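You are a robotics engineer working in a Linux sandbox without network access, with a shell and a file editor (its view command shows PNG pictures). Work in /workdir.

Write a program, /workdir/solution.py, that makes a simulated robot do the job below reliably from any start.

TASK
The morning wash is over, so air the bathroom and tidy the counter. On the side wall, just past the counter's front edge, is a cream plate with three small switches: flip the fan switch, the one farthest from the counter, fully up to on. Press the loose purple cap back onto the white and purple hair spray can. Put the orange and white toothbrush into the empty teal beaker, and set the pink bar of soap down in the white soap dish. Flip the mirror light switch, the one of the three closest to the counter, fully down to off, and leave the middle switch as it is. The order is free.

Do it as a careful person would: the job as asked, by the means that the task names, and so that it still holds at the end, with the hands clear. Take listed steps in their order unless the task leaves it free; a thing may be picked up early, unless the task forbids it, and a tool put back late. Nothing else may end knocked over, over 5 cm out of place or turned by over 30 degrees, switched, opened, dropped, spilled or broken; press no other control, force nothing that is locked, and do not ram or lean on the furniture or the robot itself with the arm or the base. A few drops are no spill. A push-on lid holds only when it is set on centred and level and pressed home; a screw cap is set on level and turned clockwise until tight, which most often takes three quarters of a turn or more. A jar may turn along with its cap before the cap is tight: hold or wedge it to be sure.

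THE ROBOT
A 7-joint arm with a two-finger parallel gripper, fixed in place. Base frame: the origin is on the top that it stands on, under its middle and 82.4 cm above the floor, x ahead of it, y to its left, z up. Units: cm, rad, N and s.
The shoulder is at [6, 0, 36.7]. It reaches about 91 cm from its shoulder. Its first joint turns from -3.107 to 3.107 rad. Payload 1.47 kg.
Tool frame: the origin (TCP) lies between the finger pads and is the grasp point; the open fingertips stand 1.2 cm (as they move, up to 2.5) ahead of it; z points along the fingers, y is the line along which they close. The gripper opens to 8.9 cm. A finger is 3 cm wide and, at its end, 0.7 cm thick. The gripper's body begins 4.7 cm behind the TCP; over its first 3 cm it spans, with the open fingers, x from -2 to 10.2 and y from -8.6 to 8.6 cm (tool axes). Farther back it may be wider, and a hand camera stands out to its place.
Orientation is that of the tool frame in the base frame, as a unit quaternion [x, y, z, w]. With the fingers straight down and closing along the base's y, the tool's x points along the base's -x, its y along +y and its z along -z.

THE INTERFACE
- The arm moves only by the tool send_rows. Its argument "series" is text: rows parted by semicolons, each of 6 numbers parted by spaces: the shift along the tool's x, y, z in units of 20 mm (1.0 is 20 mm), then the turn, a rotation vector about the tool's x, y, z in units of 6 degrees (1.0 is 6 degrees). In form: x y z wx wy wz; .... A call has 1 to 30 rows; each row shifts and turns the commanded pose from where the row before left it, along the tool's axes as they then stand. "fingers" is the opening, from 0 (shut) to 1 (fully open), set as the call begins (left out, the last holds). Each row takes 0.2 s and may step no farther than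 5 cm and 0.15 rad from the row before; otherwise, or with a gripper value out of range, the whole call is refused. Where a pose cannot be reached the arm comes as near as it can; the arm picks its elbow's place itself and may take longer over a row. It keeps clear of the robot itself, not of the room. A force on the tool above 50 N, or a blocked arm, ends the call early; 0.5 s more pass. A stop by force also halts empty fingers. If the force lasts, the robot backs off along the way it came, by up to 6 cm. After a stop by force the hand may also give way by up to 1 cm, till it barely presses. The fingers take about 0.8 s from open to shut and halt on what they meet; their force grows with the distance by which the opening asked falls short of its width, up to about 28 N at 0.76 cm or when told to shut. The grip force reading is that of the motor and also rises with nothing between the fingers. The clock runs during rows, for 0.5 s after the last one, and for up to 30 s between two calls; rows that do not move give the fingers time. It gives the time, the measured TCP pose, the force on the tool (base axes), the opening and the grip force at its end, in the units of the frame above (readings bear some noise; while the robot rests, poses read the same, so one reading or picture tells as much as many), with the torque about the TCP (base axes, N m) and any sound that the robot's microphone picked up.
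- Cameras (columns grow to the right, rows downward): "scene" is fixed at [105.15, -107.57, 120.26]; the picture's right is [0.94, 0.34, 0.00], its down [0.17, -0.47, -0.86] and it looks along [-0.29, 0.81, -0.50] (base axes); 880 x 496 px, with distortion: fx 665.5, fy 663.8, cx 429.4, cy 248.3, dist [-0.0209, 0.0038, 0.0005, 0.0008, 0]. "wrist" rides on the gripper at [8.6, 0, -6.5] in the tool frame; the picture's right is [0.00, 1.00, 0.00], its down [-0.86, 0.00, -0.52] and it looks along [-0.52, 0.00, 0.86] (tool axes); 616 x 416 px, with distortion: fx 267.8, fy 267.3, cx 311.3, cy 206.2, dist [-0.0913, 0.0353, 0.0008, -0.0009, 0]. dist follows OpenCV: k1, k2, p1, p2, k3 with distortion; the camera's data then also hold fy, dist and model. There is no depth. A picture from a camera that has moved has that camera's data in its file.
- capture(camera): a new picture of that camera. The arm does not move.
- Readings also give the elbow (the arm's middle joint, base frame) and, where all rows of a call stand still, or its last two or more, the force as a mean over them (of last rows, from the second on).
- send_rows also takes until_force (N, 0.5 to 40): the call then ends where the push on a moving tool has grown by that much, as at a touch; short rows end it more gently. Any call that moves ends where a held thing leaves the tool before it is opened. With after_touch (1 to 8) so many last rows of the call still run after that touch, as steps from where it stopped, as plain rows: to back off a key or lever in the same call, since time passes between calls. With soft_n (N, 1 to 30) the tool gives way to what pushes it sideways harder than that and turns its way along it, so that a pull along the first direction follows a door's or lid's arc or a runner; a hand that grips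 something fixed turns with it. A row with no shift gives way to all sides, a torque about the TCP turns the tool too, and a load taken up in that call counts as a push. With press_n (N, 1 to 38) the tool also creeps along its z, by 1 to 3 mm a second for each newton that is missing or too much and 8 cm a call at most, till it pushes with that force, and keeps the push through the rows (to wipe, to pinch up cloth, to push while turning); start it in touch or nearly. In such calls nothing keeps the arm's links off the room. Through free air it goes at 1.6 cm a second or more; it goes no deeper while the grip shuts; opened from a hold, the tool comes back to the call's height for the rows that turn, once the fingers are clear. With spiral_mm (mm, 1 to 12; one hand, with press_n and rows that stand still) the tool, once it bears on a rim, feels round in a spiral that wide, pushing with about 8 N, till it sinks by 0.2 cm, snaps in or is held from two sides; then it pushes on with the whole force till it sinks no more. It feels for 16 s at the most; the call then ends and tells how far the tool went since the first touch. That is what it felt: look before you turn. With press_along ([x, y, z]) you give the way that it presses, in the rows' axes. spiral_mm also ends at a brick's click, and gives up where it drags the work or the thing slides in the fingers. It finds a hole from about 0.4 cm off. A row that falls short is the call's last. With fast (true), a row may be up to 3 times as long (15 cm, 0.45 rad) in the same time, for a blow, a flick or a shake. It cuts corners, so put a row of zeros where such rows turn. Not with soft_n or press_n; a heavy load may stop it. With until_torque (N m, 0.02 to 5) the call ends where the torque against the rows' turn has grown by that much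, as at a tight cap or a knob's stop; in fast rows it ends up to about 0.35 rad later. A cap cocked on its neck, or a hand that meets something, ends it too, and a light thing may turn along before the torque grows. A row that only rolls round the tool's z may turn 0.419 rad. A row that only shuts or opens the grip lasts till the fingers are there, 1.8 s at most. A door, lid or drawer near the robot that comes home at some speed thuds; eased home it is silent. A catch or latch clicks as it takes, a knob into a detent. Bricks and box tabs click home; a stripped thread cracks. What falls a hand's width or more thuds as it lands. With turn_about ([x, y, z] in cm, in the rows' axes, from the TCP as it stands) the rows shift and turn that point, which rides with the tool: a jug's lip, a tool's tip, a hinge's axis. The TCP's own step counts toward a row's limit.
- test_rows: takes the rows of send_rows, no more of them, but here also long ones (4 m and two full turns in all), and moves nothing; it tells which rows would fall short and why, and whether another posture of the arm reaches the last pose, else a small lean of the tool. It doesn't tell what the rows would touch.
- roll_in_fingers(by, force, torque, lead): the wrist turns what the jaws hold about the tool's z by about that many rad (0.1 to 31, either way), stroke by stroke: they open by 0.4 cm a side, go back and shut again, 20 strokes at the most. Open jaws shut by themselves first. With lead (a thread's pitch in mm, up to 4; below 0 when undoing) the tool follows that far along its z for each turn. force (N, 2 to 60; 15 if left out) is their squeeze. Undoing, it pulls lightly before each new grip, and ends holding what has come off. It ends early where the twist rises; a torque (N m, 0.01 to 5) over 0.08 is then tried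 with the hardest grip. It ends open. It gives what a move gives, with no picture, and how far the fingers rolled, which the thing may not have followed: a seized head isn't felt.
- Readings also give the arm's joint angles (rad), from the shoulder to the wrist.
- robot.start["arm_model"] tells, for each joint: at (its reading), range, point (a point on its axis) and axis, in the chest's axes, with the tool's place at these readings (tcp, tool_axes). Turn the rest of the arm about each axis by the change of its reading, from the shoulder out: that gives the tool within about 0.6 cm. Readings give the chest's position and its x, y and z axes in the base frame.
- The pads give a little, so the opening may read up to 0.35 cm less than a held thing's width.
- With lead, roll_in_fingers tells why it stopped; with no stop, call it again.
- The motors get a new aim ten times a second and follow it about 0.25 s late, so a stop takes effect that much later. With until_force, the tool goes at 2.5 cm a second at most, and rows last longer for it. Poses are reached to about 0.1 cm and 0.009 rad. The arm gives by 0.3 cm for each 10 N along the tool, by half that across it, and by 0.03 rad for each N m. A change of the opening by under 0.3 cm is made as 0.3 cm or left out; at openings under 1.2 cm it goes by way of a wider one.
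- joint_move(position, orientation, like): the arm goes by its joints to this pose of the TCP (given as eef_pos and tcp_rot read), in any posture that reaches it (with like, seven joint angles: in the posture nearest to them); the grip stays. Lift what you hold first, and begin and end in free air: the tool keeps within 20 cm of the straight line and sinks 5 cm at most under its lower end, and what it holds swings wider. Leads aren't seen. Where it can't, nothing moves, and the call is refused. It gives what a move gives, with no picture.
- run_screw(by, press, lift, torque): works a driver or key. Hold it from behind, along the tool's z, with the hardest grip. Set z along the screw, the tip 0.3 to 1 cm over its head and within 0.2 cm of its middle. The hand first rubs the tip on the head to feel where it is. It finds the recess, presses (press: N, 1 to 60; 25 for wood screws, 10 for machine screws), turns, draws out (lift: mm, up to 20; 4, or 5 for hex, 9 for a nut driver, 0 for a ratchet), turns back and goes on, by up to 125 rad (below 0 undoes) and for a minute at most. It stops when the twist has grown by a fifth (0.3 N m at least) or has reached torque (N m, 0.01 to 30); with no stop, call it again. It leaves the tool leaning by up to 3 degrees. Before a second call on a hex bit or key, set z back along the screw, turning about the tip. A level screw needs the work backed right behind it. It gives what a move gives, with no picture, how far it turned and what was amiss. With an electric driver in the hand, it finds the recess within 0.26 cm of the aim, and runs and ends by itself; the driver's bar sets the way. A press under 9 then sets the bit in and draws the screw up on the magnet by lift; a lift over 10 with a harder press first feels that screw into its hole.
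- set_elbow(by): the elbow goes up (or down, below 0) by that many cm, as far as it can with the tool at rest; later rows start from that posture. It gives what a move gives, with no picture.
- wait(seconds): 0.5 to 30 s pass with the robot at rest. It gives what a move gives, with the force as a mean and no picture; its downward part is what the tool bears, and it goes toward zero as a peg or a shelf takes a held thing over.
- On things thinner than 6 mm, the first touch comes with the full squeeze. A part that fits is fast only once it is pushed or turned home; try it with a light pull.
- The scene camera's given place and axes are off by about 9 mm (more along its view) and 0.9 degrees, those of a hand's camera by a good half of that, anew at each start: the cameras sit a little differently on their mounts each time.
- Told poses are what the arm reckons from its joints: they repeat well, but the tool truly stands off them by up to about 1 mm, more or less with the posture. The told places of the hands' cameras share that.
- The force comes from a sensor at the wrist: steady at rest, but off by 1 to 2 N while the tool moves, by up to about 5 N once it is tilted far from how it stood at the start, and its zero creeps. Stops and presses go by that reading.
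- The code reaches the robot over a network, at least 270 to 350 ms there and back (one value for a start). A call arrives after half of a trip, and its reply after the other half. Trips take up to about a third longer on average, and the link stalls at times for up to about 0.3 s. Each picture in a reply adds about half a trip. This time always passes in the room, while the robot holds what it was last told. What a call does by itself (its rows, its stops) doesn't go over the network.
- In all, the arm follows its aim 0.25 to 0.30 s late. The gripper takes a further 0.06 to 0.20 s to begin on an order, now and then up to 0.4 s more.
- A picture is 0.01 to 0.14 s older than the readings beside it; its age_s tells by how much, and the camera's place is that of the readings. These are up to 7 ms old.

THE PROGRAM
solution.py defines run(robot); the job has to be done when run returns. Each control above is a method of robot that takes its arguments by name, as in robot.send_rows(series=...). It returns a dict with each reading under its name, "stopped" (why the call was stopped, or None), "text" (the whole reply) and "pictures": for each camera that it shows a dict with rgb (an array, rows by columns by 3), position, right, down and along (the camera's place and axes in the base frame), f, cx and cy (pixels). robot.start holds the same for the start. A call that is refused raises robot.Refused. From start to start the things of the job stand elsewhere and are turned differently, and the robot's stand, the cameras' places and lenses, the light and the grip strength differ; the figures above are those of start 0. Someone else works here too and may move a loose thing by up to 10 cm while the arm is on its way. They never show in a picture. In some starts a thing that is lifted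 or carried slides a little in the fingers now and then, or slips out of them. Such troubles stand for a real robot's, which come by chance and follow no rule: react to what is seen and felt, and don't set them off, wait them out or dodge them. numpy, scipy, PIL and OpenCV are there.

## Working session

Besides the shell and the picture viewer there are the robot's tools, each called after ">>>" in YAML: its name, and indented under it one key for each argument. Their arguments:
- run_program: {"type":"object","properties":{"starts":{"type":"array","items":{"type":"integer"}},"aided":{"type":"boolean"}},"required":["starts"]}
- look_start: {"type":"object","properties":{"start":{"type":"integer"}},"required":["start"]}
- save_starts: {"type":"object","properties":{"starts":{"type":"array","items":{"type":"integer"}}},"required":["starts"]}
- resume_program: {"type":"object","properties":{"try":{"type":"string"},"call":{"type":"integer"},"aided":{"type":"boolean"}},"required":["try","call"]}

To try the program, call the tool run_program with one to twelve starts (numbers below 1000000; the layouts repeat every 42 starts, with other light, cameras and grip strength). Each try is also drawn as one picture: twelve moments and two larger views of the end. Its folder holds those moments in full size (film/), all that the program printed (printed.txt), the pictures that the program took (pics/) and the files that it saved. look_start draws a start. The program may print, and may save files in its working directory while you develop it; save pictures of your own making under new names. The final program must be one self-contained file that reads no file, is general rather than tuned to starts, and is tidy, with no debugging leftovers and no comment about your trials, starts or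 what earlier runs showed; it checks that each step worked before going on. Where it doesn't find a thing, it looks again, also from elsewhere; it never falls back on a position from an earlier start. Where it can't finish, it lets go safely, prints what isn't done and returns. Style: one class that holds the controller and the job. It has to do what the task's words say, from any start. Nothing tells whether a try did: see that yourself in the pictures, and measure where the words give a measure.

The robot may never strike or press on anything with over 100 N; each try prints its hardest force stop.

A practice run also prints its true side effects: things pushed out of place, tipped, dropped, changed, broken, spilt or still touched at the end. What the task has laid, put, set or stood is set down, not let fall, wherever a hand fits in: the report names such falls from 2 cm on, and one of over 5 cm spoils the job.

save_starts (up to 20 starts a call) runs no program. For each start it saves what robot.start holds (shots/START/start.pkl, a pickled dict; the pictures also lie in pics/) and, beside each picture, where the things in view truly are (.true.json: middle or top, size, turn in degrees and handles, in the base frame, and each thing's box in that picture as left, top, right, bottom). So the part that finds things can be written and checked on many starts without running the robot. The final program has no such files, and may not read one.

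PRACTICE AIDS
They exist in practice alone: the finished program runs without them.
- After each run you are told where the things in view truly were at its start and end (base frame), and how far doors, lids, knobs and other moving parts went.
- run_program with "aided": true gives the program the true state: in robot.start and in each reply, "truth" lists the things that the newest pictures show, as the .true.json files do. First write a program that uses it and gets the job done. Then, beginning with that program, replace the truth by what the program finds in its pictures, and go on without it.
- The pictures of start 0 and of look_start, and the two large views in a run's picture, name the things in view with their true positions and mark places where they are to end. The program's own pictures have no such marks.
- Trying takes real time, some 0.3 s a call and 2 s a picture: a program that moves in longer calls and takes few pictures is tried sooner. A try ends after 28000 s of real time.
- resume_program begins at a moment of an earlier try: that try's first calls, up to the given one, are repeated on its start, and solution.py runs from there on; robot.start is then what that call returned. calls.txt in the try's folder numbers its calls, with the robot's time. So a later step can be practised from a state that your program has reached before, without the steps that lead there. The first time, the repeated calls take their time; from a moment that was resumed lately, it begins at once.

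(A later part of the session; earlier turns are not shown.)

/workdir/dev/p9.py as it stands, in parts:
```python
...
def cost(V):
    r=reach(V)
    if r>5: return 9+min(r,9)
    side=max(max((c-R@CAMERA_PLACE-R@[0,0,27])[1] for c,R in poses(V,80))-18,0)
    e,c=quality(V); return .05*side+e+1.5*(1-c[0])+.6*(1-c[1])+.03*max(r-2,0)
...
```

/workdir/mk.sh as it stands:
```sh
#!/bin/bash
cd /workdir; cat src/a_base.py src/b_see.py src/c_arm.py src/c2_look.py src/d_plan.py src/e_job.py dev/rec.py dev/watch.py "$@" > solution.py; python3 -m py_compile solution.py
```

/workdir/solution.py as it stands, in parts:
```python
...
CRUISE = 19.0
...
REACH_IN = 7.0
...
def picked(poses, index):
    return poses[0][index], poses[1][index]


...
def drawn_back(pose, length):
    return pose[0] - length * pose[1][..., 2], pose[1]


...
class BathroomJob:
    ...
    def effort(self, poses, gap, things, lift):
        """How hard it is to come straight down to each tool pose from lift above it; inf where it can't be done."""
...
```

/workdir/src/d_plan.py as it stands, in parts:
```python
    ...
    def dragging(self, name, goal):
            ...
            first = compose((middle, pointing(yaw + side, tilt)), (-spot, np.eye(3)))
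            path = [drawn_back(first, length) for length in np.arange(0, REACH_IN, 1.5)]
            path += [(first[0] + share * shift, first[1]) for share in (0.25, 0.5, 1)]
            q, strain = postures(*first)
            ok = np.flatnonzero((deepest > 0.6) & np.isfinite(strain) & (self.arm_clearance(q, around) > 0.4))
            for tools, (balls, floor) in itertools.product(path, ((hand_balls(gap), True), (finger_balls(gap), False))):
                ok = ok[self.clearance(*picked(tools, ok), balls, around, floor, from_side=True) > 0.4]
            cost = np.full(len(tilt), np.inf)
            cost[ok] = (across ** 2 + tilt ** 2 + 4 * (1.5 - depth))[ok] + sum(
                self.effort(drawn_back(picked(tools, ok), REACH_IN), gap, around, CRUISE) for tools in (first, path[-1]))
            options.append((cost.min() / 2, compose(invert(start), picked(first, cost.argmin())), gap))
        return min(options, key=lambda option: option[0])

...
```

```bash
cd /workdir && python3 - <<'E'
p='src/d_plan.py'
s=open(p).read()
a="""            cost[ok] = (across ** 2 + tilt ** 2 + 4 * (1.5 - depth))[ok] + sum(
                self.effort(drawn_back(picked(tools, ok), REACH_IN), gap, around, CRUISE) for tools in (first, path[-1]))
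"""
b="""            cost[ok] = (across ** 2 + tilt ** 2 + 4 * (1.5 - depth))[ok]
            for tools in (first, path[-1]):
                cost[ok] += self.effort(drawn_back(picked(tools, ok), REACH_IN), gap, around, CRUISE)
"""
assert a in s
open(p,'w').write(s.replace(a,b))
E
python3 dev/strip.py solution.py && python3 -m py_compile solution.py && cp solution.py old/solution_079.py && rm -rf old/src_079 && cp -r src old/src_079 && sed -n 1,420p solution.py
```

```text
1554 lines; long: []
"""Air the bathroom and tidy the counter: two switches, the spray can's cap, the soap and the toothbrush.

Lengths are in cm and angles in rad. A pose is a pair (position, rotation matrix) in the base frame.
The room frame lies on the counter's level under the middle switch: x points into the side wall and
y runs along that wall toward the counter.
"""
import contextlib
import itertools
from types import SimpleNamespace

import cv2
import numpy as np
from scipy.optimize import least_squares
from scipy.spatial.transform import Rotation

UP = np.array([0.0, 0.0, 1.0])
FLAT = np.array([1.0, 1.0, 0.0])
NO_CHANGE = np.zeros(3), np.eye(3)

# The robot.
SHOULDER = np.array([6.0, 0.0, 36.7])
UPPER_ARM = np.array([5.25, 0.0, 29.3])
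FOREARM = np.array([-7.75, 0.0, 34.25])
HAND = np.array([-7.6, 0.0, 24.68])
STRAIGHT_ELBOW = 0.3998
LIMITS = np.array([[-3.05, 3.05], [-2.02, 2.05], [-3.05, 3.05], [-0.05, 3.06], [-3.05, 3.05], [-1.65, 3.10],
                   [-3.05, 3.05]])
FULL_GAP = 8.9
FULL_STRETCH = 94.0
CAMERA_PLACE = np.array([8.6, 0.0, -6.5])
CAMERA_LEAN = 0.542
# The stand as a whole, and its two parts: a platform that overhangs a round foot.
STAND = ((-14.3, -14.0, -9), (14.3, 22.5, 10.5))
PLATFORM = ((-14.2, -14.2, 5.7), (14.2, 22.3, 10.3))
FOOT_RADIUS = 11.5
MAST = (-11.0, 17.0)

# The room, in its own frame. The hand keeps out of the boxes: wall, backsplash, sockets and the things at the back.
COUNTER_EDGE = 16.2
KEEP_OUT = (((0.6, -200, -200), (200, 200, 200)), ((-1.3, COUNTER_EDGE, -9), (9, 200, 10)),
            ((-5.5, 50, -9), (9, 200, 22)), ((-59, 43.5, -9), (-33, 200, 4.2)), ((-62, 52, -9), (-36, 200, 9)),
            ((-200, 64, -9), (9, 200, 24)), ((-200, 80, -9), (9, 200, 200)))
SWITCH_PITCH = 4.6
SWITCH_HEIGHT = 32.6
LEVER_SWING = 0.454

# The loose things: half length, half width and height. The toothbrush has its head at +x.
SIZE = {"beaker": (3.65, 3.65, 10.0), "can": (2.4, 2.4, 15.4), "dish": (6.25, 4.5, 2.4),
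        "cap": (2.4, 2.4, 4.3), "soap": (4.35, 2.85, 3.0), "brush": (9.5, 0.75, 1.7)}
ROUND = ("cap", "can", "beaker")
CAP_SEAT = 12.3
DISH_FLOOR = 0.9
BEAKER_FLOOR = 0.4
HOME = {"cap": "can", "soap": "dish", "brush": "beaker"}
# What may be shifted along the counter to get at each thing; the cap itself only as a last resort.
MAKE_ROOM = {"cap": ("beaker", "cap"), "soap": ("soap", "dish"), "brush": ("beaker",)}
# The opening on the way to each thing, the one that lets it go, and those that tell that it is held.
APPROACH_GAP = {"cap": 6.4, "soap": 7.2, "brush": 2.8, "beaker": FULL_GAP}
RELEASE_GAP = {"cap": 6.2, "soap": 5.95, "brush": 3.0, "beaker": 8.6}
HELD_GAP = {"cap": (3.7, 5.1), "soap": (4.9, 6.1), "brush": (0.25, 2.0), "beaker": (6.0, 7.6)}
# The hand and its load travel above this height. Things that are to stay are shifted by no more than NUDGE.
CRUISE = 19.0
NUDGE = 3.8
# To get under the stand's overhang, the tool comes down this far short of its aim and then goes along its fingers.
REACH_IN = 7.0

# Views of the counter: the camera's place (ahead, left, up), its yaw and its pitch from straight down. Ahead is
# toward the side wall, and counts from the shoulder for the near views and from that wall for the far ones.
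NEAR_VIEWS = ((46, 0, 39, -0.5, -0.55), (48, 1, 40, 1.25, -0.55), (46, -2, 45, -1.1, 0.4), (48, -10, 50, -0.3, 0.85))
FAR_VIEWS = ((-30, -5, 45, 1.25, 0.5), (-22, -4, 42, 0, -0.1), (-36, -1, 45, -1.0, -0.3))
# The share of its outline that a picture bears out when a thing is well seen. Against that, a fit counts as a
# sighting above SEEN, and the thing counts as gone below GONE. GLIMPSED will do for the soap deep in its dish.
WELL_SEEN = {"cap": 0.8, "can": 0.75, "beaker": 0.8, "soap": 0.8, "dish": 0.9, "brush": 0.68, "plate": 0.7}
SEEN, GONE, GLIMPSED = 0.7, 0.55, 0.41
# The counter's red, green and blue, by which the camera's colour cast is told.
COUNTER_COLOUR = np.array([1.06, 1.0, 0.87])
# Colours, each bounded by lines a * red + b * blue > least over the log ratios to green: (a, b, least, ramp).
TINTS = {"purple": ((0, 1, 0.25, 0.4), (1, -0.1, -0.03, 0.1)),
         "teal": ((-1, 0, 0.13, 0.24), (-0.2, 1, -0.2, 0.1), (0, -1, -0.25, 0.1)),
         "pink": ((1, 0.8, 0.13, 0.24), (0, 1, -0.17, 0.1), (0.7, -1, -0.03, 0.1)),
         "orange": ((1, 0.15, 0.17, 0.26), (-0.2, -1, 0.05, 0.1)),
         "floor": ((1, -0.5, 0.27, 0.2),)}


class Setback(Exception):
    """A step went wrong, or things are no longer as they were planned for."""


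class Refusal(Setback):
    """The robot declined a move, and nothing has moved."""


def unit(v):
    v = np.asarray(v, float)
    return v / np.maximum(np.linalg.norm(v, axis=-1, keepdims=True), 1e-9)


def wrap(angle):
    return (angle + np.pi) % (2 * np.pi) - np.pi


def grid(*axes):
    return [a.ravel() for a in np.meshgrid(*axes, indexing="ij")]


def spin(axis, angle):
    """Rotation matrices about the axis numbered 0, 1 or 2."""
    angle = np.asarray(angle, float)
    i, j = (axis + 1) % 3, (axis + 2) % 3
    R = np.zeros(angle.shape + (3, 3))
    R[..., axis, axis] = 1
    R[..., i, i] = R[..., j, j] = np.cos(angle)
    R[..., j, i] = np.sin(angle)
    R[..., i, j] = -np.sin(angle)
    return R


def turned(vector):
    return Rotation.from_rotvec(vector).as_matrix()


def turn_between(first, second):
    return Rotation.from_matrix(first.T @ second).as_rotvec()


def frame(z, x):
    z = unit(z)
    x = unit(x - z * (x @ z))
    return np.column_stack([x, np.cross(z, x), z])


def pointing(yaw, tilt):
    """Fingers down with the camera on the side of yaw, then swung toward that side by tilt."""
    return spin(2, yaw) @ spin(1, -np.asarray(tilt)) @ np.diag([1.0, -1.0, -1.0])


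def compose(outer, inner):
    return outer[0] + (outer[1] @ inner[0][..., None])[..., 0], outer[1] @ inner[1]


def invert(pose):
    return -pose[1].T @ pose[0], pose[1].T


def stacked(poses):
    return tuple(np.array(part) for part in zip(*poses))


def picked(poses, index):
    return poses[0][index], poses[1][index]


def raised(pose, height):
    return pose[0] + np.multiply.outer(height, UP), pose[1]


def drawn_back(pose, length):
    return pose[0] - length * pose[1][..., 2], pose[1]


def resting(name, spot, yaw, tip=0.0):
    """The pose of a thing that rests on a spot, turned by yaw and tipped over by a number of quarter turns."""
    _, width, height = SIZE[name]
    R = spin(2, yaw) @ spin(1, np.multiply(tip, np.pi / 2))
    return raised((spot - R[..., 2] * height / 2, R), np.where(np.mod(tip, 2), width, height / 2))


def stances(name, spot, may_lie):
    """The poses in which a thing is sought on a spot; the cap may also lie on its side."""
    if name == "cap" and may_lie:
        return list(zip(*resting(name, spot, np.arange(5) * np.pi / 4, np.array([1, 1, 1, 1, 0]))))
    turn = 0.1 if name in ROUND else 2 * np.pi if name == "brush" else np.pi
    return [(spot, R) for R in spin(2, np.arange(0, turn, np.pi / 12))]


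def middle_of(name, pose):
    return pose[0] + pose[1][:, 2] * SIZE[name][2] / 2


def is_upright(pose):
    return pose[1][2, 2] > 0.9


def kind_of(name, pose):
    """A cap that isn't upright is seen and handled in ways of its own."""
    return "fallen cap" if name == "cap" and not is_upright(pose) else name


def bearing(point):
    return np.arctan2(point[..., 1], point[..., 0] - SHOULDER[0])


def heading(R):
    return np.arctan2(R[1, 0], R[0, 0])


def arm_at(q):
    """The tool's position and orientation, the elbow and the wrist at the joint angles q."""
    turns = list(itertools.accumulate((spin(1 if i % 2 else 2, q[..., i]) for i in range(7)), np.matmul))
    elbow = SHOULDER + turns[2] @ UPPER_ARM
    wrist = elbow + turns[3] @ FOREARM
    return wrist + turns[5] @ HAND, turns[6] @ spin(2, np.pi), elbow, wrist


def postures(p, R, samples=41):
    """For each tool pose the most relaxed joint angles, and their strain (inf: out of reach)."""
    q7 = np.linspace(-2.9, 2.9, samples)
    R6 = R[:, None] @ spin(2, -q7 - np.pi)
    wrist = p[:, None] - R6 @ HAND - SHOULDER
    upper, fore = np.linalg.norm(UPPER_ARM), np.linalg.norm(FOREARM)
    bend = ((wrist ** 2).sum(-1) - upper ** 2 - fore ** 2) / (2 * upper * fore)
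    q4 = STRAIGHT_ELBOW + np.arccos(np.clip(bend, -1, 1))
    in_forearm = spin(1, -q4) @ UPPER_ARM + FOREARM
    in_hand = np.einsum("...ji,...j->...i", R6, wrist)
    sine = -in_hand[..., 1] / in_forearm[..., 0]
    possible = np.tile((abs(bend) <= 1) & (abs(sine) <= 1), 4)
    twist = np.arcsin(np.clip(sine, -1, 1))
    angles = []
    for q5 in (twist, wrap(np.pi - twist)):
        q6 = wrap(np.arctan2(in_forearm[..., 0] * np.cos(q5), in_forearm[..., 2])
                  - np.arctan2(in_hand[..., 0], in_hand[..., 2]))
        R3 = R6 @ spin(1, -q6) @ spin(2, -q5) @ spin(1, -q4)
        for s in (1, -1):
            q1 = np.arctan2(s * R3[..., 1, 2], s * R3[..., 0, 2])
            q2 = s * np.arccos(np.clip(R3[..., 2, 2], -1, 1))
            q3 = np.arctan2(s * R3[..., 2, 1], -s * R3[..., 2, 0])
            angles.append(np.stack([q1, q2, q3, q4, q5, q6, q7 + 0 * q4], -1))
    q = np.concatenate(angles, 1)
    margin = np.minimum(q - LIMITS[:, 0], LIMITS[:, 1] - q).min(-1)
    strain = (0.5 * wrap(q[..., 0] - bearing(p)[:, None]) ** 2 + q ** 2 @ [0, 0, 0.5, 0, 0.2, 0, 0.05]
              + 4 * np.clip(0.4 - margin, 0, 1) + 5 * np.clip(0.85 - q[..., 3], 0, 1))
    strain[~possible | (margin < 0.05)] = np.inf
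    return q[np.arange(len(p)), strain.argmin(1)], strain.min(1)


def fingertip(gap):
    """How far the fingertips stand ahead of the TCP at this opening."""
    return np.sqrt(5.5 ** 2 - (gap / 2 - 0.87) ** 2) - 2.96


def finger_balls(gap):
    """Balls (x, y, z, radius) that fill the fingers, in the tool frame."""
    tip = fingertip(gap)
    return np.array([(x, s * (gap / 2 + 0.35), tip - 0.35, 0.35) for s in (1, -1) for x in (-1.15, 0, 1.15)]
                    + [(x, s * (gap / 2 + 0.6), tip - z, 0.65) for s in (1, -1) for x in (-0.9, 0.9)
                       for z in (1.7, 3.0, 4.3)])


def hand_balls(gap):
    """Balls that fill the rest of the hand: links, body, camera and wrist."""
    links = np.linspace((gap / 2 + 0.8, fingertip(gap) - 4.9), (4.7 + 0.355 * gap, -3.7 - 0.38 * gap), 5)
    balls = [(x, s * y, z, 0.9) for s in (1, -1) for x in (-0.4, 0.4) for y, z in links]
    for z, half in ((-5.2, 1.8), (-8, 2.3), (-11, 2.9), (-14, 3.2)):
        balls += [(x, y, z, 0.5) for x in (-half, half) for y in (-4.6, -2.3, 0, 2.3, 4.6)]
        balls += [(0, y, z, 0.5) for y in (-4.7, 4.7)]
    balls += [(-4.8, y, z, 1.0) for y in (-1.2, 1.2) for z in (-8.7, -11)]
    balls += [(9.2, 0, -7.5, 1.9), (6.3, 0, -9.7, 1.2), (0, -4.6, -16.5, 1.2)]
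    balls += [(0, 0, z, 4.0) for z in (-17, -21, -25)]
    return np.array(balls)


def thing_balls(name):
    """Balls that fill a loose thing, in its own frame."""
    length, width, height = SIZE[name]
    if name == "brush":
        return np.array([(x, 0, 0.7, 0.7) for x in np.linspace(-8.8, 8.8, 12)])
    around = np.arange(12) * np.pi / 6
    bulge = 1.0 if name in ROUND else 0.6
    x, y = (np.sign(v) * abs(v) ** bulge for v in (np.cos(around), np.sin(around)))
    return np.array([((length - 0.5) * a, (width - 0.5) * b, z, 0.5)
                     for a, b in zip(x, y) for z in (0.5, height - 0.5)])


def box_distance(points, low, high):
    d = np.maximum(np.asarray(low) - points, points - np.asarray(high))
    return np.linalg.norm(np.maximum(d, 0), axis=-1) + np.minimum(d.max(-1), 0)


def post_distance(points, foot, radius, top):
    side = np.hypot(points[..., 0] - foot[0], points[..., 1] - foot[1]) - radius
    above = points[..., 2] - top
    return np.hypot(np.maximum(side, 0), np.maximum(above, 0)) + np.minimum(np.maximum(side, above), 0)


def new_view(picture):
    """A picture of the hand's camera, freed of distortion, with the camera's pose."""
    height, width = picture["rgb"].shape[:2]
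    lens = np.array([[picture["f"], 0, picture["cx"]], [0, picture["fy"], picture["cy"]], [0, 0, 1]])
    wide = lens + [[0, 0, 36], [0, 0, 24], [0, 0, 0]]
    u, v = cv2.initUndistortRectifyMap(lens, np.array(picture["dist"], float), None, wide, (width + 72, height + 48),
                                       cv2.CV_32FC1)
    rgb = cv2.remap(picture["rgb"], u, v, cv2.INTER_CUBIC, borderMode=cv2.BORDER_REPLICATE)
    axes = np.column_stack([picture["right"], picture["down"], picture["along"]])
    return SimpleNamespace(rgb=rgb, lens=wide, pose=(np.array(picture["position"], float), axes), fields={},
                           clear=np.uint8((u > 2) & (u < width - 3) & (v > 2) & (v < height - 3)))


def project(view, points):
    """The pixels of points, and their depths."""
    seen = (points - view.pose[0]) @ (view.lens @ view.pose[1].T).T
    return seen[..., :2] / np.maximum(seen[..., 2:], 0.01), seen[..., 2]


def sample(image, pixels):
    flat = np.float32(pixels).reshape(-1, pixels.shape[-2], 2).clip(-9, 9999)
    return cv2.remap(image, flat, None, cv2.INTER_LINEAR).reshape(pixels.shape[:-1] + image.shape[2:])


def white_balance(views):
    """Gains for red, green and blue that give the brightest wide surface in sight, the counter, its true colour."""
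    pixels = np.vstack([view.rgb[(view.clear > 0) & (view.rgb.max(2) < 250)] for view in views])
    gains = COUNTER_COLOUR / np.median(pixels[pixels.sum(1) >= np.percentile(pixels.sum(1), 90)], 0)
    return gains / gains.min()


def log_colours(rgb):
    """Brightness, and red and blue against green, all on a log scale, so that light and shade matter little."""
    red, green, blue = np.log(cv2.GaussianBlur(np.float32(rgb), (0, 0), 0.7) + 12).transpose(2, 0, 1)
    return (red + green + blue) / 3, red - green, blue - green


def tint(view, colour):
    """For each pixel, from 0 to 1, how surely it has this colour."""
    if colour not in view.fields:
        _, red, blue = log_colours(np.minimum(view.rgb * view.gains, 255))
        sides = [0.5 + (a * red + b * blue - least) / ramp for a, b, least, ramp in TINTS[colour]]
        view.fields[colour] = np.min(sides, 0).clip(0, 1)
    return view.fields[colour]


def edge_field(view, colour, blur):
    """A vector for each pixel that is of unit length on an edge and fades within blur pixels of it.

    With a colour it points out of the patches of that colour; without, it has twice the angle of any edge's normal.
    """
    if (colour, blur) not in view.fields:
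        if blur:
            field = cv2.GaussianBlur(edge_field(view, colour, 0), (0, 0), blur) * np.float32(2.5 * blur + 0.5)
        elif colour:
            field = -np.dstack(np.gradient(tint(view, colour))[::-1])
        else:
            slopes = np.array(np.gradient(np.array(log_colours(view.rgb)), axis=(1, 2)))
            grain = np.median(np.hypot(*slopes)[:, view.clear > 0], axis=1)
            slopes /= np.hypot(2.2 * grain, 0.007)[:, None, None]
            dy, dx = np.take_along_axis(slopes, np.hypot(*slopes).argmax(0)[None, None], 1)[:, 0]
            crest = cv2.Canny(np.int16(100 * dx), np.int16(100 * dy), 60, 100, L2gradient=True) > 0
            field = np.dstack([dx ** 2 - dy ** 2, 2 * dx * dy]) * (crest / (dx ** 2 + dy ** 2 + 1))[..., None]
        view.fields[colour, blur] = np.float32(field if blur else field * view.clear[..., None])
    return view.fields[colour, blur]


def mount_error(views):
    """How the camera truly sits on the hand, as a pose in its told frame: so that rays to matched features meet."""
    sift, found = cv2.SIFT_create(contrastThreshold=0.012, enable_precise_upscale=True), []
    for view in views:
        spots, looks = sift.detectAndCompute(cv2.cvtColor(view.rgb, cv2.COLOR_RGB2GRAY), view.clear)
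        found.append((unit(np.array([(*spot.pt, 1) for spot in spots]) @ np.linalg.inv(view.lens).T), looks))
    told = stacked([view.pose for view in views])
    matches = [(i, j, found[i][0][best.queryIdx], found[j][0][best.trainIdx])
               for i, j in itertools.combinations(range(len(views)), 2) if np.linalg.norm(told[0][i] - told[0][j]) > 4
               for best, second in cv2.BFMatcher().knnMatch(found[i][1], found[j][1], k=2)
               if best.distance < 0.8 * second.distance]
    if len(matches) < 20:
        raise Setback("the views have too little in common")
    i, j, first, second = stacked(matches)
    usual = np.repeat([1.5, 0.03], 3)

    def misses(error):
        p, R = compose(told, (error[:3], turned(error[3:])))
        a, b, baseline = (R[i] @ first[..., None])[..., 0], (R[j] @ second[..., None])[..., 0], p[j] - p[i]
        spread = np.sqrt((np.cross(a, baseline) ** 2 + np.cross(b, baseline) ** 2).sum(1))
        return views[0].lens[0, 0] * (np.cross(a, b) * baseline).sum(1) / spread

    def refined(error):
        for limit, scale in ((14, 2), (3, 0.7), (1.5, 0.3)):
            good = abs(misses(error)) < limit
            error = least_squares(lambda e: np.r_[misses(e)[good], e / usual], error, loss="cauchy", f_scale=scale,
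                                  x_scale=usual).x
        return error

    guesses = np.vstack([np.zeros(6), np.eye(6)[:3], -np.eye(6)[:3]])
    error = min(map(refined, guesses), key=lambda e: np.log1p(np.minimum(misses(e) ** 2 / 0.09, 25)).sum())
    return error[:3], turned(error[3:])


def counter_edge(views):
    """The line on the counter's level beyond which the floor shows: its heading with the counter on the left, how
    far to the left of the shoulder it runs, and what length of it is seen ahead of the robot's stand."""
    x, y = np.meshgrid(np.arange(-30, 90, 0.5), np.arange(-80, 80, 0.5), indexing="ij")
    pixels = [project(view, SHOULDER * FLAT + np.dstack([x, y, 0 * x]))[0] for view in views]
    floor = np.fmax.reduce([np.where(sample(view.clear, at), sample(tint(view, "floor"), at), np.nan)
                            for view, at in zip(views, pixels)])
    dx, dy = np.nan_to_num(np.gradient(floor))

    def best_line(angle):
        c, s = np.cos(angle), np.sin(angle)
        across = (dx * s - dy * c) / 2 * (x * c + y * s > 8)
        strips = np.bincount(np.int32(4 * (y * c - x * s) + 600.5).ravel(), across.ravel(), 1200)
        lengths = np.convolve(strips, np.hanning(11), "same")[440:580]
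        return lengths.max(), angle, lengths.argmax() / 4 - 40

    angle = max(map(best_line, np.radians(np.arange(-100, 101, 1.5))))[1]
    length, angle, left = max(map(best_line, angle + np.radians(np.arange(-2, 2, 0.1))))
    return angle, left, length


def ring(length, width, corner, z, x=0.0):
    """Points round a level rectangle with rounded corners, given by its half sides."""
    angle = (np.arange(32) + 0.5) * np.pi / 16
    c, s = np.cos(angle), np.sin(angle)
    return np.c_[x + np.sign(c) * (length - corner) + corner * c, np.sign(s) * (width - corner) + corner * s, z + 0 * c]


def lathe(*profile):
    return np.vstack([ring(r, r, r, z) for r, z in profile])


def rod(z, *profile):
    """Points round a rod that lies along x, from its half width and half height at places along it."""
    circle = ring(1, 1, 1, 0)[::2, [2, 0, 1]]
```

```bash
cd /workdir && sed -n 420,960p solution.py
```

```text
    circle = ring(1, 1, 1, 0)[::2, [2, 0, 1]]
    return np.vstack([circle * [0, width, height] + [x, 0, z] for x, width, height in profile])


def outline(points, pixels, count):
    """Evenly spread marks on a convex part's outline: points of the part, and outward normals in the picture."""
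    corners = cv2.convexHull(np.float32(pixels), returnPoints=False)[:, 0]
    corners = np.r_[corners, corners[0]]
    sides = np.diff(pixels[corners], axis=0)
    lengths = np.linalg.norm(sides, axis=1) + 1e-6
    ends = np.cumsum(lengths)
    along = (np.arange(count) + 0.5) * ends[-1] / count
    i = np.searchsorted(ends, along)
    share = ((ends[i] - along) / lengths[i])[:, None]
    normals = sides[i, ::-1] * [1, -1] / lengths[i, None]
    return share * points[corners[i]] + (1 - share) * points[corners[i + 1]], normals


def support(view, marks, poses, slack):
    """For each pose, how many of the marks lie on fitting edges of the picture, give or take slack cm."""
    total = np.zeros(len(poses[0]))
    for points, normals, colour in marks:
        pixels, depth = project(view, poses[0][:, None] + points @ poses[1].transpose(0, 2, 1))
        blur = 2 ** int(np.clip(np.log2(slack * view.lens[0, 0] / max(depth.mean(), 1)) + 0.5, 0, 4))
        u, v = normals.T
        wanted = normals if colour else np.c_[u * u - v * v, 2 * u * v]
        total += (sample(edge_field(view, colour, blur), pixels) * wanted).sum(-1).clip(-0.3, 1).sum(1)
    return total


def end_shade(view, middle, axis):
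    """How bright the end of the cap that faces along axis looks against its flank, on a log scale."""
    axes = frame(axis, view.pose[0] - middle)
    angle, z = grid(np.linspace(-0.9, 0.9, 7), (-1, 0, 1))
    patches = lathe((0.5, 2.15), (1.1, 2.15), (1.6, 2.15)), np.c_[2.2 * np.cos(angle), 2.2 * np.sin(angle), z]
    end, flank = (np.median(sample(view.rgb, project(view, middle + patch @ axes.T)[0])[:, 2]) for patch in patches)
    return np.log((end + 12) / (flank + 12))


# What is seen of each thing: convex parts, each with its points, its colour (None: any edge) and its number of marks.
PARTS = {
    "cap": [(lathe((1.4, 0), (2.15, 4.3)), "purple", 32), (lathe((2.2, 0), (2.2, 4.3)), None, 40)],
    "fallen cap": [(lathe((2.1, 0.15), (2.1, 4.15)), "purple", 32), (lathe((2.2, 0), (2.2, 4.3)), None, 40)],
    "can": [(lathe((2.3, 0), (2.3, 11.45), (1.85, 13.55)), None, 60), (lathe((1.5, 14.2)), None, 24),
            (lathe((0.8, 15.15)), None, 16)],
    "beaker": [(lathe((2.65, 0), (3.65, 10)), "teal", 56), (lathe((3.52, 10)), None, 28)],
    "soap": [(np.vstack([ring(4.42 - inset, 2.85 - inset, 2.35 - inset, z)
                         for inset, z in ((1, 0), (0.3, 0.5), (0, 1.5), (0.3, 2.5), (1, 3))]), "pink", 56)],
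    "dish": [(ring(6.2, 4.45, 2.45, 2.5), None, 64)]
    + [(ring(0.05, 2.2, 0.05, 0.7, x), None, 6) for x in (-3.1, -1.04, 1.04, 3.1)],
    "brush": [(rod(0.8, (-6.9, 0.72, 0.45), (-4, 0.84, 0.55), (-0.1, 0.6, 0.4)), "orange", 36),
              (rod(0.8, (0, 0.5, 0.35), (6.4, 0.3, 0.25)), None, 14),
              (rod(0.9, (6.5, 0.5, 0.6), (9.3, 0.5, 0.6)), None, 12)],
    "plate": [(ring(8.2, 5.83, 0.1, -0.2)[:, [2, 0, 1]], None, 60)]
    + [(ring(0.36, 0.36, 0.36, -0.2, y)[:, [2, 0, 1]] + 4.76 * UP, None, 10) for y in (-4.66, 0, 4.66)],
    "lever": [(np.transpose(grid(ends, (-0.41, 0.41), (-0.35, 0.35))), None, 10) for ends in ((-2.3, -0.5), (-2.3,))],
}


class BathroomJob:
    """Holds the robot's controller, what is known of the room, and the steps of the job."""

    def __init__(self, robot):
        self.robot = robot
        self.reading = robot.start
        self.mount_error = NO_CHANGE
        self.gains = white_balance([new_view(robot.start["pictures"]["wrist"])])
        self.room = None
        self.switch_height = SWITCH_HEIGHT
        self.things = {}
        self.last_seen = {}
        self.false_alarms = dict.fromkeys(SIZE, 0)
        self.lost = set()
        self.stowed = set()
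        self.cap_locked = False
        self.origins = {}
        self.balked = []
        self.held = None
        self.grip = None

    # ---- The arm ----

    @property
    def tool(self):
        return np.array(self.reading["eef_pos"]), Rotation.from_quat(self.reading["tcp_rot"]).as_matrix()

    @property
    def joints(self):
        return np.array(self.reading["joint angles"])

    @property
    def gap(self):
        return self.reading["opening"]

    def command(self, control, **arguments):
        """Give the robot an order; tells whether it was stopped. Notices a held thing that is gone."""
        try:
            self.reading = getattr(self.robot, control)(**arguments)
        except self.robot.Refused as refusal:
            raise Refusal(f"the robot refused a move ({refusal})") from None
        name = self.held
        if name and not HELD_GAP[name][0] < self.gap < HELD_GAP[name][1]:
            self.held = None
            self.forget(name, self.tool[0])
            raise Setback(f"the {name} slipped out of the fingers")
        return bool(self.reading["stopped"])

    def rest(self, seconds=0.5):
        """Let the arm settle; gives the mean force on the tool."""
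        self.command("wait", seconds=seconds)
        return np.array(self.reading["ft_force"])

    def set_gap(self, gap):
        self.command("send_rows", series="0 0 0 0 0 0", fingers=float(np.clip(gap / FULL_GAP, 0, 1)))
        self.rest()

    def glide(self, *poses, pace=1.5, touch=None, **options):
        """Go straight through the poses, by pace cm a row; tells whether a force stopped the tool."""
        rows, (p0, R0) = [], self.tool
        for p, R in poses:
            turn = turn_between(R0, R)
            count = max(1, int(np.ceil(max(np.linalg.norm(p - p0) / pace, np.linalg.norm(turn) / 0.07))))
            for i in range(count):
                shift = (R0 @ turned(turn * i / count)).T @ (p - p0) / count
                rows.append(" ".join(f"{v:.4f}" for v in np.r_[shift / 2, turn / count / np.radians(6)]))
            p0, R0 = p, R
        if touch:
            options["until_force"] = touch
        stopped = any(self.command("send_rows", series="; ".join(rows[i:i + 30]), **options)
                      for i in range(0, len(rows), 30))
        self.rest()
        return stopped

    def bear_down(self, *poses):
        """Press lightly downward while going through the poses; gives the force on the tool at the end."""
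        self.glide(*poses, pace=0.4, press_n=5.5, press_along=(-self.tool[1][2]).tolist())
        return self.rest(1.0)

    def is_at(self, pose, slack):
        p, R = self.tool
        return np.linalg.norm(p - pose[0]) < slack and np.linalg.norm(turn_between(R, pose[1])) < slack / 8

    def move(self, *poses, pace=0.5, touch=6):
        """Go through the poses without touching anything, and make sure that the last one is reached."""
        stopped = self.glide(*poses, pace=pace, touch=touch)
        if not stopped and not self.is_at(poses[-1], 0.15) and self.is_at(poses[-1], 2.0):
            stopped = self.glide(poses[-1], pace=pace, touch=touch)
        if stopped or not self.is_at(poses[-1], 0.5):
            self.balked.append(poses[-1])
            raise Setback("the hand met something on its way" if stopped else "the arm fell short of its aim")

    def swing(self, q, halvings=4):
        """Go by the joints to these joint angles. A step that is refused is made in two halves."""
        p, R = arm_at(q)[:2]
        try:
            if self.command("joint_move", position=p.tolist(), orientation=Rotation.from_matrix(R).as_quat().tolist(),
                            like=q.tolist()):
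                raise Setback("the arm was stopped on its way")
        except Refusal:
            if not halvings:
                raise
            self.swing((self.joints + q) / 2, halvings - 1)
            self.swing(q, halvings - 1)

    def moving_balls(self):
        """Balls that fill the hand and what it holds, in the tool frame."""
        balls = [finger_balls(self.gap), hand_balls(self.gap)]
        if self.held:
            load = thing_balls(self.held)
            balls.append(np.c_[self.grip[0] + load[:, :3] @ self.grip[1].T, load[:, 3]])
        return np.vstack(balls)

    def rise(self):
        """Go straight up till the hand and its load are above all that stands on the counter."""
        (p, R), balls = self.tool, self.moving_balls()
        lift = CRUISE - (p[2] + balls[:, :3] @ R[2] - balls[:, 3]).min()
        if lift > 3:
            self.glide(raised(self.tool, 3), pace=0.5, touch=15)
        if lift > 1.5:
            self.glide(raised((p, R), lift))

    def travel(self, goal):
        """Bring the tool, with whatever it holds, to a pose in free air, and the arm into a relaxed posture."""
        end, strain = postures(*stacked([goal]), 121)
        if not np.isfinite(strain[0]):
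            raise Setback("a pose is out of reach")
        self.rise()
        self.balked.append(goal)
        for q in self.route(self.joints, end[0]):
            self.swing(q)
        self.balked.pop()
        self.rest()

    def route(self, start, end):
        """Postures that lead from start to end. The arm lifts and folds on the way as much as it needs to."""
        t = np.linspace(0, 1, 25)[:, None]
        balls, best = self.moving_balls(), (-np.inf, None)
        detours = zip(*grid((0, 0.1, 0.2, 0.35, 0.5, 0.8, -0.25, -0.5, -0.8), (0, 0.2, 0.5, -0.3, -0.7)))
        for lift, fold in sorted(detours, key=lambda detour: np.abs(detour).sum()):
            q = start + t * (end - start) + np.sin(np.pi * t) * [0, -lift, 0, fold, 0, 0, 0]
            q = np.clip(q, LIMITS[:, 0], LIMITS[:, 1])
            p, R = arm_at(q)[:2]
            height = (p[:, None, 2] + R[:, 2] @ balls[:, :3].T - balls[:, 3]).min(1)
            room = np.min([self.clearance(p, R, balls, self.things), self.arm_clearance(q, {}),
                           height - CRUISE + 5], 0)
            if room.min() > best[0]:
                steps = max(1 + int(abs(end - start).max() / 1.2), 4 if lift or fold else 1)
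                best = room.min(), q[np.linspace(0, 24, steps + 1).astype(int)[1:]]
            if room.min() > min(3.0, room[0] - 0.3, room[-1] - 0.3):
                break
        if best[0] < min(0.5, room[0] - 0.3):
            raise Setback("there is no free way for the arm")
        return best[1]

    # ---- Room to move ----

    def others(self, *names):
        return {name: pose for name, pose in self.things.items() if name not in names}

    def distance(self, points, things, from_side=False):
        """How far points are from the robot's own base, from the fixtures and from the given things.

        The room under the stand's overhang counts as free only for what comes from the side.
        """
        found = [box_distance(points, *(PLATFORM if from_side else STAND)), post_distance(points, MAST, 5, 120),
                 post_distance(points, (0, 0), FOOT_RADIUS, 6), post_distance(points, SHOULDER, 7, 42)]
        if self.room is not None:
            in_room = (points - self.room[0]) @ self.room[1]
            found += [box_distance(in_room, *box) for box in KEEP_OUT]
        for name, (p, R) in things.items():
            length, width, height = SIZE[name]
            if name in ROUND and is_upright((p, R)):
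                found.append(post_distance(points, p, width, p[2] + height))
            else:
                found.append(box_distance((points - p) @ R, (-length, -width, 0), (length, width, height)))
        return np.min(found, 0)

    def clearance(self, p, R, balls, things, floor=True, from_side=False):
        """For each pose, the room that balls riding on it have."""
        points = p[:, None] + balls[:, :3] @ R.transpose(0, 2, 1)
        room = self.distance(points, things, from_side)
        return ((np.minimum(room, points[..., 2]) if floor else room) - balls[:, 3]).min(1)

    def arm_clearance(self, q, things):
        """For each posture, the room that wrist, forearm and elbow have."""
        elbow, wrist = arm_at(q)[2:]
        forearm = wrist[:, None] + np.linspace(0, 1, 6)[:, None] * (elbow - wrist)[:, None]
        return np.minimum(self.distance(forearm, things), forearm[..., 2]).min(1) - 5.5

    def effort(self, poses, gap, things, lift):
        """How hard it is to come straight down to each tool pose from lift above it; inf where it can't be done."""
        room = np.minimum(self.clearance(*poses, hand_balls(gap), things),
                          self.clearance(*poses, finger_balls(gap), things, floor=False))
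        cost, ok = np.full(len(room), np.inf), room > 0.4
        if ok.any():
            p, R = picked(poses, ok)
            (low, strain), (high, strain_high) = postures(p, R), postures(p + lift * UP, R)
            room = np.min([room[ok], self.arm_clearance(low, things), self.arm_clearance(high, things)], 0)
            total = (np.maximum(strain, strain_high) + 2 * np.clip(abs(high - low).max(1) - 1.1, 0, 9)
                     + 1.5 * np.clip(2.2 - room, 0, 9) ** 2)
            for p0, R0 in self.balked:
                total += (np.linalg.norm((p - p0) * FLAT, axis=1) < 2.5) * np.where((R * R0).sum((1, 2)) > 2.9, 6, 3)
            cost[ok] = np.where(room > 0.4, total, np.inf)
        return cost

    # ---- Seeing ----

    def view_of(self, picture, with_load=False):
        """The view in a picture just taken, with the hand struck out, and its load too unless that is wanted."""
        view = new_view(picture)
        view.pose, view.gains = compose(view.pose, self.mount_error), self.gains
        (p, R), balls = self.tool, np.vstack([finger_balls(self.gap), hand_balls(self.gap)])
        for pixel, depth, radius in zip(*project(view, p + balls[:, :3] @ R.T), balls[:, 3]):
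            if depth > 3:
                cv2.circle(view.clear, np.int32(pixel).tolist(), int((radius + 0.45) * view.lens[0, 0] / depth), 0, -1)
        for points, _, _ in PARTS[self.held] if self.held and not with_load else ():
            p, R = compose(self.tool, self.grip)
            hull = cv2.convexHull(np.int32(project(view, p + points @ R.T)[0].clip(-3000, 3000)))
            cv2.polylines(cv2.fillConvexPoly(view.clear, hull, 0), [hull], True, 0, 24)
        return view

    def capture(self, with_load=False):
        return self.view_of(self.robot.capture(camera="wrist")["pictures"]["wrist"], with_load)

    def marks(self, name, pose, view, things=None):
        """The marks on a thing's outlines, part by part; if things are given, only those that are in plain sight."""
        (p, R), found = pose, []
        for points, colour, count in PARTS[kind_of(name, pose)]:
            pixels, depth = project(view, p + points @ R.T)
            if depth.min() < 2:
                continue
            points, normals = outline(points, pixels, count)
            placed = p + points @ R.T
            shown = sample(view.clear, project(view, placed)[0]) > 0
            if things is not None and shown.any():
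                rays = placed + np.linspace(0.02, 0.75, 32)[:, None, None] * (view.pose[0] - placed)
                shown &= self.distance(rays, things, from_side=True).min(0) > 0.15
            if shown.any():
                found.append((points[shown], normals[shown], colour))
        return found

    def rate(self, name, pose, views, things):
        """How well the visible marks bear a pose out, and how many whole outlines they amount to."""
        marks = [self.marks(name, pose, view, things) for view in views]
        count = sum(len(part[0]) for seen in marks for part in seen)
        score = sum(support(view, seen, stacked([pose]), 0.1)[0] for view, seen in zip(views, marks))
        return score / max(count, 1) / WELL_SEEN[name], count / sum(part[2] for part in PARTS[name])

    def fit(self, name, pose, views, things, steps=(0.8, 0.4, 0.15, 0.05)):
        """Fit a thing to the views from a pose nearby. Gives the pose and its two ratings."""
        for step in steps:
            span = np.arange(-2, 3) * step
            x, y, w = grid(span, span, (0.0,) if name in ROUND and abs(pose[1][2, 2]) > 0.9 else span)
            z, yaw = (w, 0 * w) if name == "plate" else (0 * w, w / SIZE[name][0])
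            poses = pose[0] + np.c_[x, y, z], spin(2, yaw) @ pose[1]
            score = sum(support(view, self.marks(name, pose, view, things), poses, 0.6 * step) for view in views)
            pose = picked(poses, (score - 0.01 * (x ** 2 + y ** 2 + w ** 2)).argmax())
        return pose, *self.rate(name, pose, views, things)

    def search(self, name, views, things, height=0.0, least=SEEN):
        """Look for a thing at a height all over the counter. Gives the pose that the views bear out best, or None."""
        (origin, axes), colour = self.room, PARTS[name][0][1]
        x, y = grid(np.arange(-6, 6.1), np.arange(-6, 6.1))
        rough = []
        for cell in zip(*grid(np.arange(-81, 0, 12), np.arange(COUNTER_EDGE + 6, 60, 12), [height])):
            middle = origin + axes @ cell
            spots = middle + np.c_[x, y, 0 * x] @ axes.T
            spots = spots[self.distance(spots + UP, things) > min(SIZE[name][1], 2) - 1.5]
            useful = [view for view in views if len(spots) and (not colour or sample(
                tint(view, colour), project(view, spots + 0.6 * SIZE[name][2] * UP)[0]).max() > 0.5)]
            for p, R in stances(name, middle, not height) if useful else ():
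                poses = spots + p - middle, np.tile(R, (len(spots), 1, 1))
                score = sum(support(view, self.marks(name, (p, R), view), poses, 0.5) for view in useful)
                rough.append((score.max(), picked(poses, score.argmax())))
        fits = [self.fit(name, pose, views, things) for _, pose in sorted(rough, key=lambda found: -found[0])[:10]]
        fits = [(quality * share / (share + 0.5), pose) for pose, quality, share in fits
                if quality > least and share > 0.75]
        return max(fits, key=lambda found: found[0])[1] if fits else None

    def filled_dish(self, views):
        """Look for the dish round the soap, which hides its floor. Gives the dish's pose, or None."""
        soap = self.search("soap", views, self.others("soap"), DISH_FLOOR, GLIMPSED)
        if not soap:
            return None
        pose, quality, share = self.fit("dish", raised(soap, -DISH_FLOOR), views, {**self.things, "soap": soap})
        if quality < SEEN or share < 0.5:
            return None
        self.things["soap"] = soap
        return pose

    def recognise(self, name, views):
        """Find a thing in the views, in its home or on the counter. Tells whether it is there."""
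        pose, home = None, self.things.get(HOME.get(name))
        self.things.pop(name, None)
        if name in ("cap", "can") and not self.held == "cap":
            on_can = self.search("cap", views, self.others("cap", "can"), CAP_SEAT)
            if on_can:
                self.things.update(cap=on_can, can=raised(on_can, -CAP_SEAT))
                return True
        elif name == "soap" and home:
            pose, quality, share = self.fit(name, raised(home, DISH_FLOOR), views, self.others("dish"))
            pose = pose if quality > GLIMPSED and share > 0.6 else None
        elif name == "brush" and home:
            mouth = home[0] + lathe(*[(r, SIZE["beaker"][2]) for r in np.sqrt(np.arange(0.2, 10, 0.4))])
            if max(sample(tint(view, "orange") * view.clear, project(view, mouth)[0]).mean() for view in views) > 0.02:
                pose = home[0] + SIZE["brush"][0] * UP, spin(1, -np.pi / 2)
        pose = pose or self.search(name, views, self.things)
        if not pose and name == "dish" and self.held != "soap":
            pose = self.filled_dish(views)
        if pose and name == "cap" and (name in self.last_seen or not is_upright(pose)):
            pose = self.examine_cap(middle_of(name, pose) * FLAT)
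        if pose:
            self.things[name] = pose
        return name in self.things

    def forget(self, name, place):
        """A thing is no longer where it was known to be; it will be looked for around this place."""
        for gone in [name] + [inside for inside in self.stowed if HOME[inside] == name]:
            self.things.pop(gone, None)
            self.last_seen[gone] = place * FLAT

    def look(self):
        """Take a view, and bring what is known of the things near the hand up to date.

        The lower the camera, the nearer they have to be: seen at a flat angle, they can't be placed well.
        """
        view = self.capture()
        for name, known in self.others(*self.stowed).items():
            if np.linalg.norm(known[0] - view.pose[0]) < np.clip(2.5 * view.pose[0][2], 18, 42):
                in_sight = self.rate(name, known, [view], self.others(name))[1]
                pose, quality, share = self.fit(name, known, [view], self.others(name))
                if quality > SEEN and share > 0.7:
                    self.things[name] = pose
                elif min(in_sight, share) > 0.35 and quality < GONE * 0.75 ** self.false_alarms[name]:
                    self.forget(name, known[0])
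        return view

    def sag(self):
        """How far the held thing is seen to have slid down (below 0: up) in the fingers; 0 where that isn't clear."""
        view, sags = self.capture(with_load=True), np.r_[0, np.arange(0.6, 2.3, 0.1), -np.arange(0.5, 1.5, 0.1)]
        poses = [raised(compose(self.tool, self.grip), -sag) for sag in sags]
        quality = [self.rate(self.held, pose, [view], None)[0] for pose in poses]
        return sags[np.argmax(quality)] if max(quality) > quality[0] + 0.25 else 0.0

    def check_beaker(self, off):
        """Make sure that the held brush stands in the beaker.

        It must not have sunk to the counter's level, and the beaker's colour has to show between the fingers.
        """
        view, place = self.capture(), self.things["beaker"][0]
        hull = cv2.convexHull(np.int32(project(view, place + PARTS["beaker"][0][0])[0].clip(-3000, 3000)))
        teal = tint(view, "teal") * cv2.fillConvexPoly(np.zeros_like(view.clear), hull, 1)
        middle = int(view.lens[0, 2])
        if (off < -BEAKER_FLOOR or teal[:, middle - 25:middle + 25].sum() < 200) and not self.false_alarms["beaker"]:
            self.forget("beaker", place)
            raise Setback("the beaker is no longer where it was")

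    # ---- Going to look ----

    def views_from(self, origin, along, vantages):
        """Views from vantages, which are given in a level frame with this origin and heading."""
        views = []
        for *place, yaw, pitch in vantages:
            R = pointing(along + yaw, pitch + CAMERA_LEAN)
            with contextlib.suppress(Setback):
                self.travel((origin + spin(2, along) @ place - R @ CAMERA_PLACE, R))
                views.append(self.capture())
        return views

    def go_over(self, spot, side=UP):
        """Bring the camera to a clear view of a spot on the counter, as nearly from this side as it can."""
        yaw, slant = grid(np.arange(12) * np.pi / 6, np.linspace(-0.6, 0.6, 7))
        # A load hides the middle of the picture, so the spot is then kept nearer to the picture's top.
        off_middle, lowest = (0.43, 40) if self.held else (0.2, 33)
        R, balls = pointing(yaw, slant - off_middle + CAMERA_LEAN), self.moving_balls()
        height = np.maximum(lowest, CRUISE + 1 - (R[:, 2] @ (balls[:, :3] - CAMERA_PLACE).T - balls[:, 3]).min(1))
        sight = height[:, None] * (UP - np.tan(slant)[:, None] * spin(2, yaw)[:, :, 0])
        p = spot * FLAT + sight - R @ CAMERA_PLACE
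        tall = {name: pose for name, pose in self.things.items() if np.linalg.norm((pose[0] - spot) * FLAT) > 3}
        leeway = self.distance(spot * FLAT + np.linspace(0.15, 0.8, 10)[:, None, None] * sight, tall).min(0)
        cost = (self.effort((p, R), self.gap, self.things, 0) - 10 * unit(sight) @ side
                + 0.6 * np.clip(4 - leeway, 0, 9) + 0.3 * abs(postures(p, R)[0] - self.joints).max(1))
        self.travel(picked((p, R), cost.argmin()))

    def examine_cap(self, spot):
        """Look from all sides at a cap that may have fallen. Gives its pose, told by its dark open end, or None."""
        views = []
        for side in spin(2, np.arange(6) * np.pi / 3)[:, :, 0]:
            with contextlib.suppress(Setback):
                self.go_over(spot, side)
                views.append(self.capture())
        fits = [self.fit("cap", pose, views, self.things) for pose in stances("cap", spot, True) if views]
        (p, R), quality, share = max(fits, key=lambda found: found[1], default=(NO_CHANGE, 0, 0))
        if quality < GONE or share < 0.75:
            return None
        middle, divide = middle_of("cap", (p, R)), -0.1 if is_upright((p, R)) else -0.7
        closed = sum(end * (end_shade(view, middle, end * R[:, 2]) - divide) for view in views for end in (1, -1)
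                     if 0.3 < end * R[:, 2] @ unit(view.pose[0] - middle) < 0.93
                     and self.rate("cap", (p, R), [view], self.things)[1] > 0.75)
        return (p, R) if closed >= 0 else (2 * middle - p, R @ spin(1, np.pi))

    def find(self, name):
        """Look for a thing from above: first where it was last, then all along the counter. Tells if it is found."""
        origin, axes = self.room
        sweep = [origin + axes @ (x, y, 0) for y in (28, 46) for x in (-12, -32, -52)]
        missed = name not in self.things
        if not missed:
            self.last_seen[name] = self.things[name][0] * FLAT
        last = self.last_seen.get(name, sweep[0])
        for spot in [last, *sorted(sweep, key=lambda spot: np.linalg.norm(spot - last)), last]:
            try:
                self.go_over(spot)
            except Setback:
                continue
            if self.recognise(name, [self.look()]):
                self.false_alarms[name] += missed and np.linalg.norm(self.things[name][0] - last) < 0.7
                return True
        return False

    def find_missing(self):
        """Look for every thing whose place isn't known, other than those already sought in vain."""
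        for name in SIZE:
            if name not in {*self.things, *self.lost, self.held} and not self.find(name):
                self.lost.add(name)

    def find_room(self, views):
        """Place the room by the counter's front edge and the switch plate. Tells whether both are seen."""
        along, left, length = counter_edge(views)
        axes = spin(2, along)
        starts = [SHOULDER * FLAT + axes @ (ahead, left - COUNTER_EDGE, SWITCH_HEIGHT) for ahead in range(55, 105, 2)]
        fits = [self.fit("plate", (start, axes), views, None) for start in starts]
        (p, R), quality, share = max(fits, key=lambda found: found[1] * min(found[2], 1))
        if length > 18 and quality > SEEN and share > 0.7:
            self.room, self.switch_height = (p * FLAT, R), p[2]
        return self.room is not None

    def survey(self):
        """Find the room and the things in it, and learn from the same views how the camera sits and sees."""
        self.mount_error = NO_CHANGE
        foot, views = SHOULDER * FLAT, [self.capture()]
        p, R = self.tool
        for roll in (np.pi, np.pi / 2, -np.pi / 2):
            if counter_edge(views)[2] < 18:
                views += self.views_from(p, heading(R) + roll, [(*abs(CAMERA_PLACE), 0, -CAMERA_LEAN)])
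        along, _, length = counter_edge(views)
        if length < 18:
            raise Setback("the counter's edge is not to be seen")
        views = self.views_from(foot, along, NEAR_VIEWS)
        if len(views) < 2:
            raise Setback("the arm can't get to where it sees the counter")
        for vantage in ((50, -20, 45, -0.2, 1.1), (50, -5, 48, -0.6, 1.0)):
            if not self.find_room(views):
                views += self.views_from(foot, along, [vantage])
        if not self.find_room(views):
            raise Setback("the switch plate is not to be seen")
        toward_wall = self.room[1][:, 0]
        views += self.views_from(foot + toward_wall * ((self.room[0] - foot) @ toward_wall), along, FAR_VIEWS)
        self.mount_error, self.gains = mount_error(views), white_balance(views)
        for view in views:
            view.pose, view.gains = compose(view.pose, self.mount_error), self.gains
        self.find_room(views)
        for name in SIZE:
            self.recognise(name, views)

    def lever_state(self, lever):
        """Look at the plate from close by, place it anew, and tell whether a lever is up (1) or down (-1)."""
        for aside, above in ((0.1, 7), (-0.15, 9), (0.25, 4)):
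            plate = raised(self.room, self.switch_height)
            reach = np.linalg.norm((plate[0] - SHOULDER) * FLAT)
            vantage = min(reach - 24, 72), 0, self.switch_height + above, aside * lever, 1.2
            for view in self.views_from(SHOULDER * FLAT, bearing(plate[0]), [vantage]):
                (p, R), quality, share = self.fit("plate", plate, [view], None, (0.4, 0.3, 0.12, 0.04))
                up, down = (support(view, self.marks("lever", pose, view), stacked([pose]), 0.05)[0] / 20 for pose in
                            ((p + SWITCH_PITCH * lever * R[:, 1], R @ spin(1, way * LEVER_SWING)) for way in (1, -1)))
                if quality > SEEN and share > 0.6 and abs(up - down) > 0.15:
                    self.room, self.switch_height = (p * FLAT, R), p[2]
                    return 1 if up > down else -1
        raise Setback("the lever can't be made out")

    # ---- Choosing grips and places ----
```

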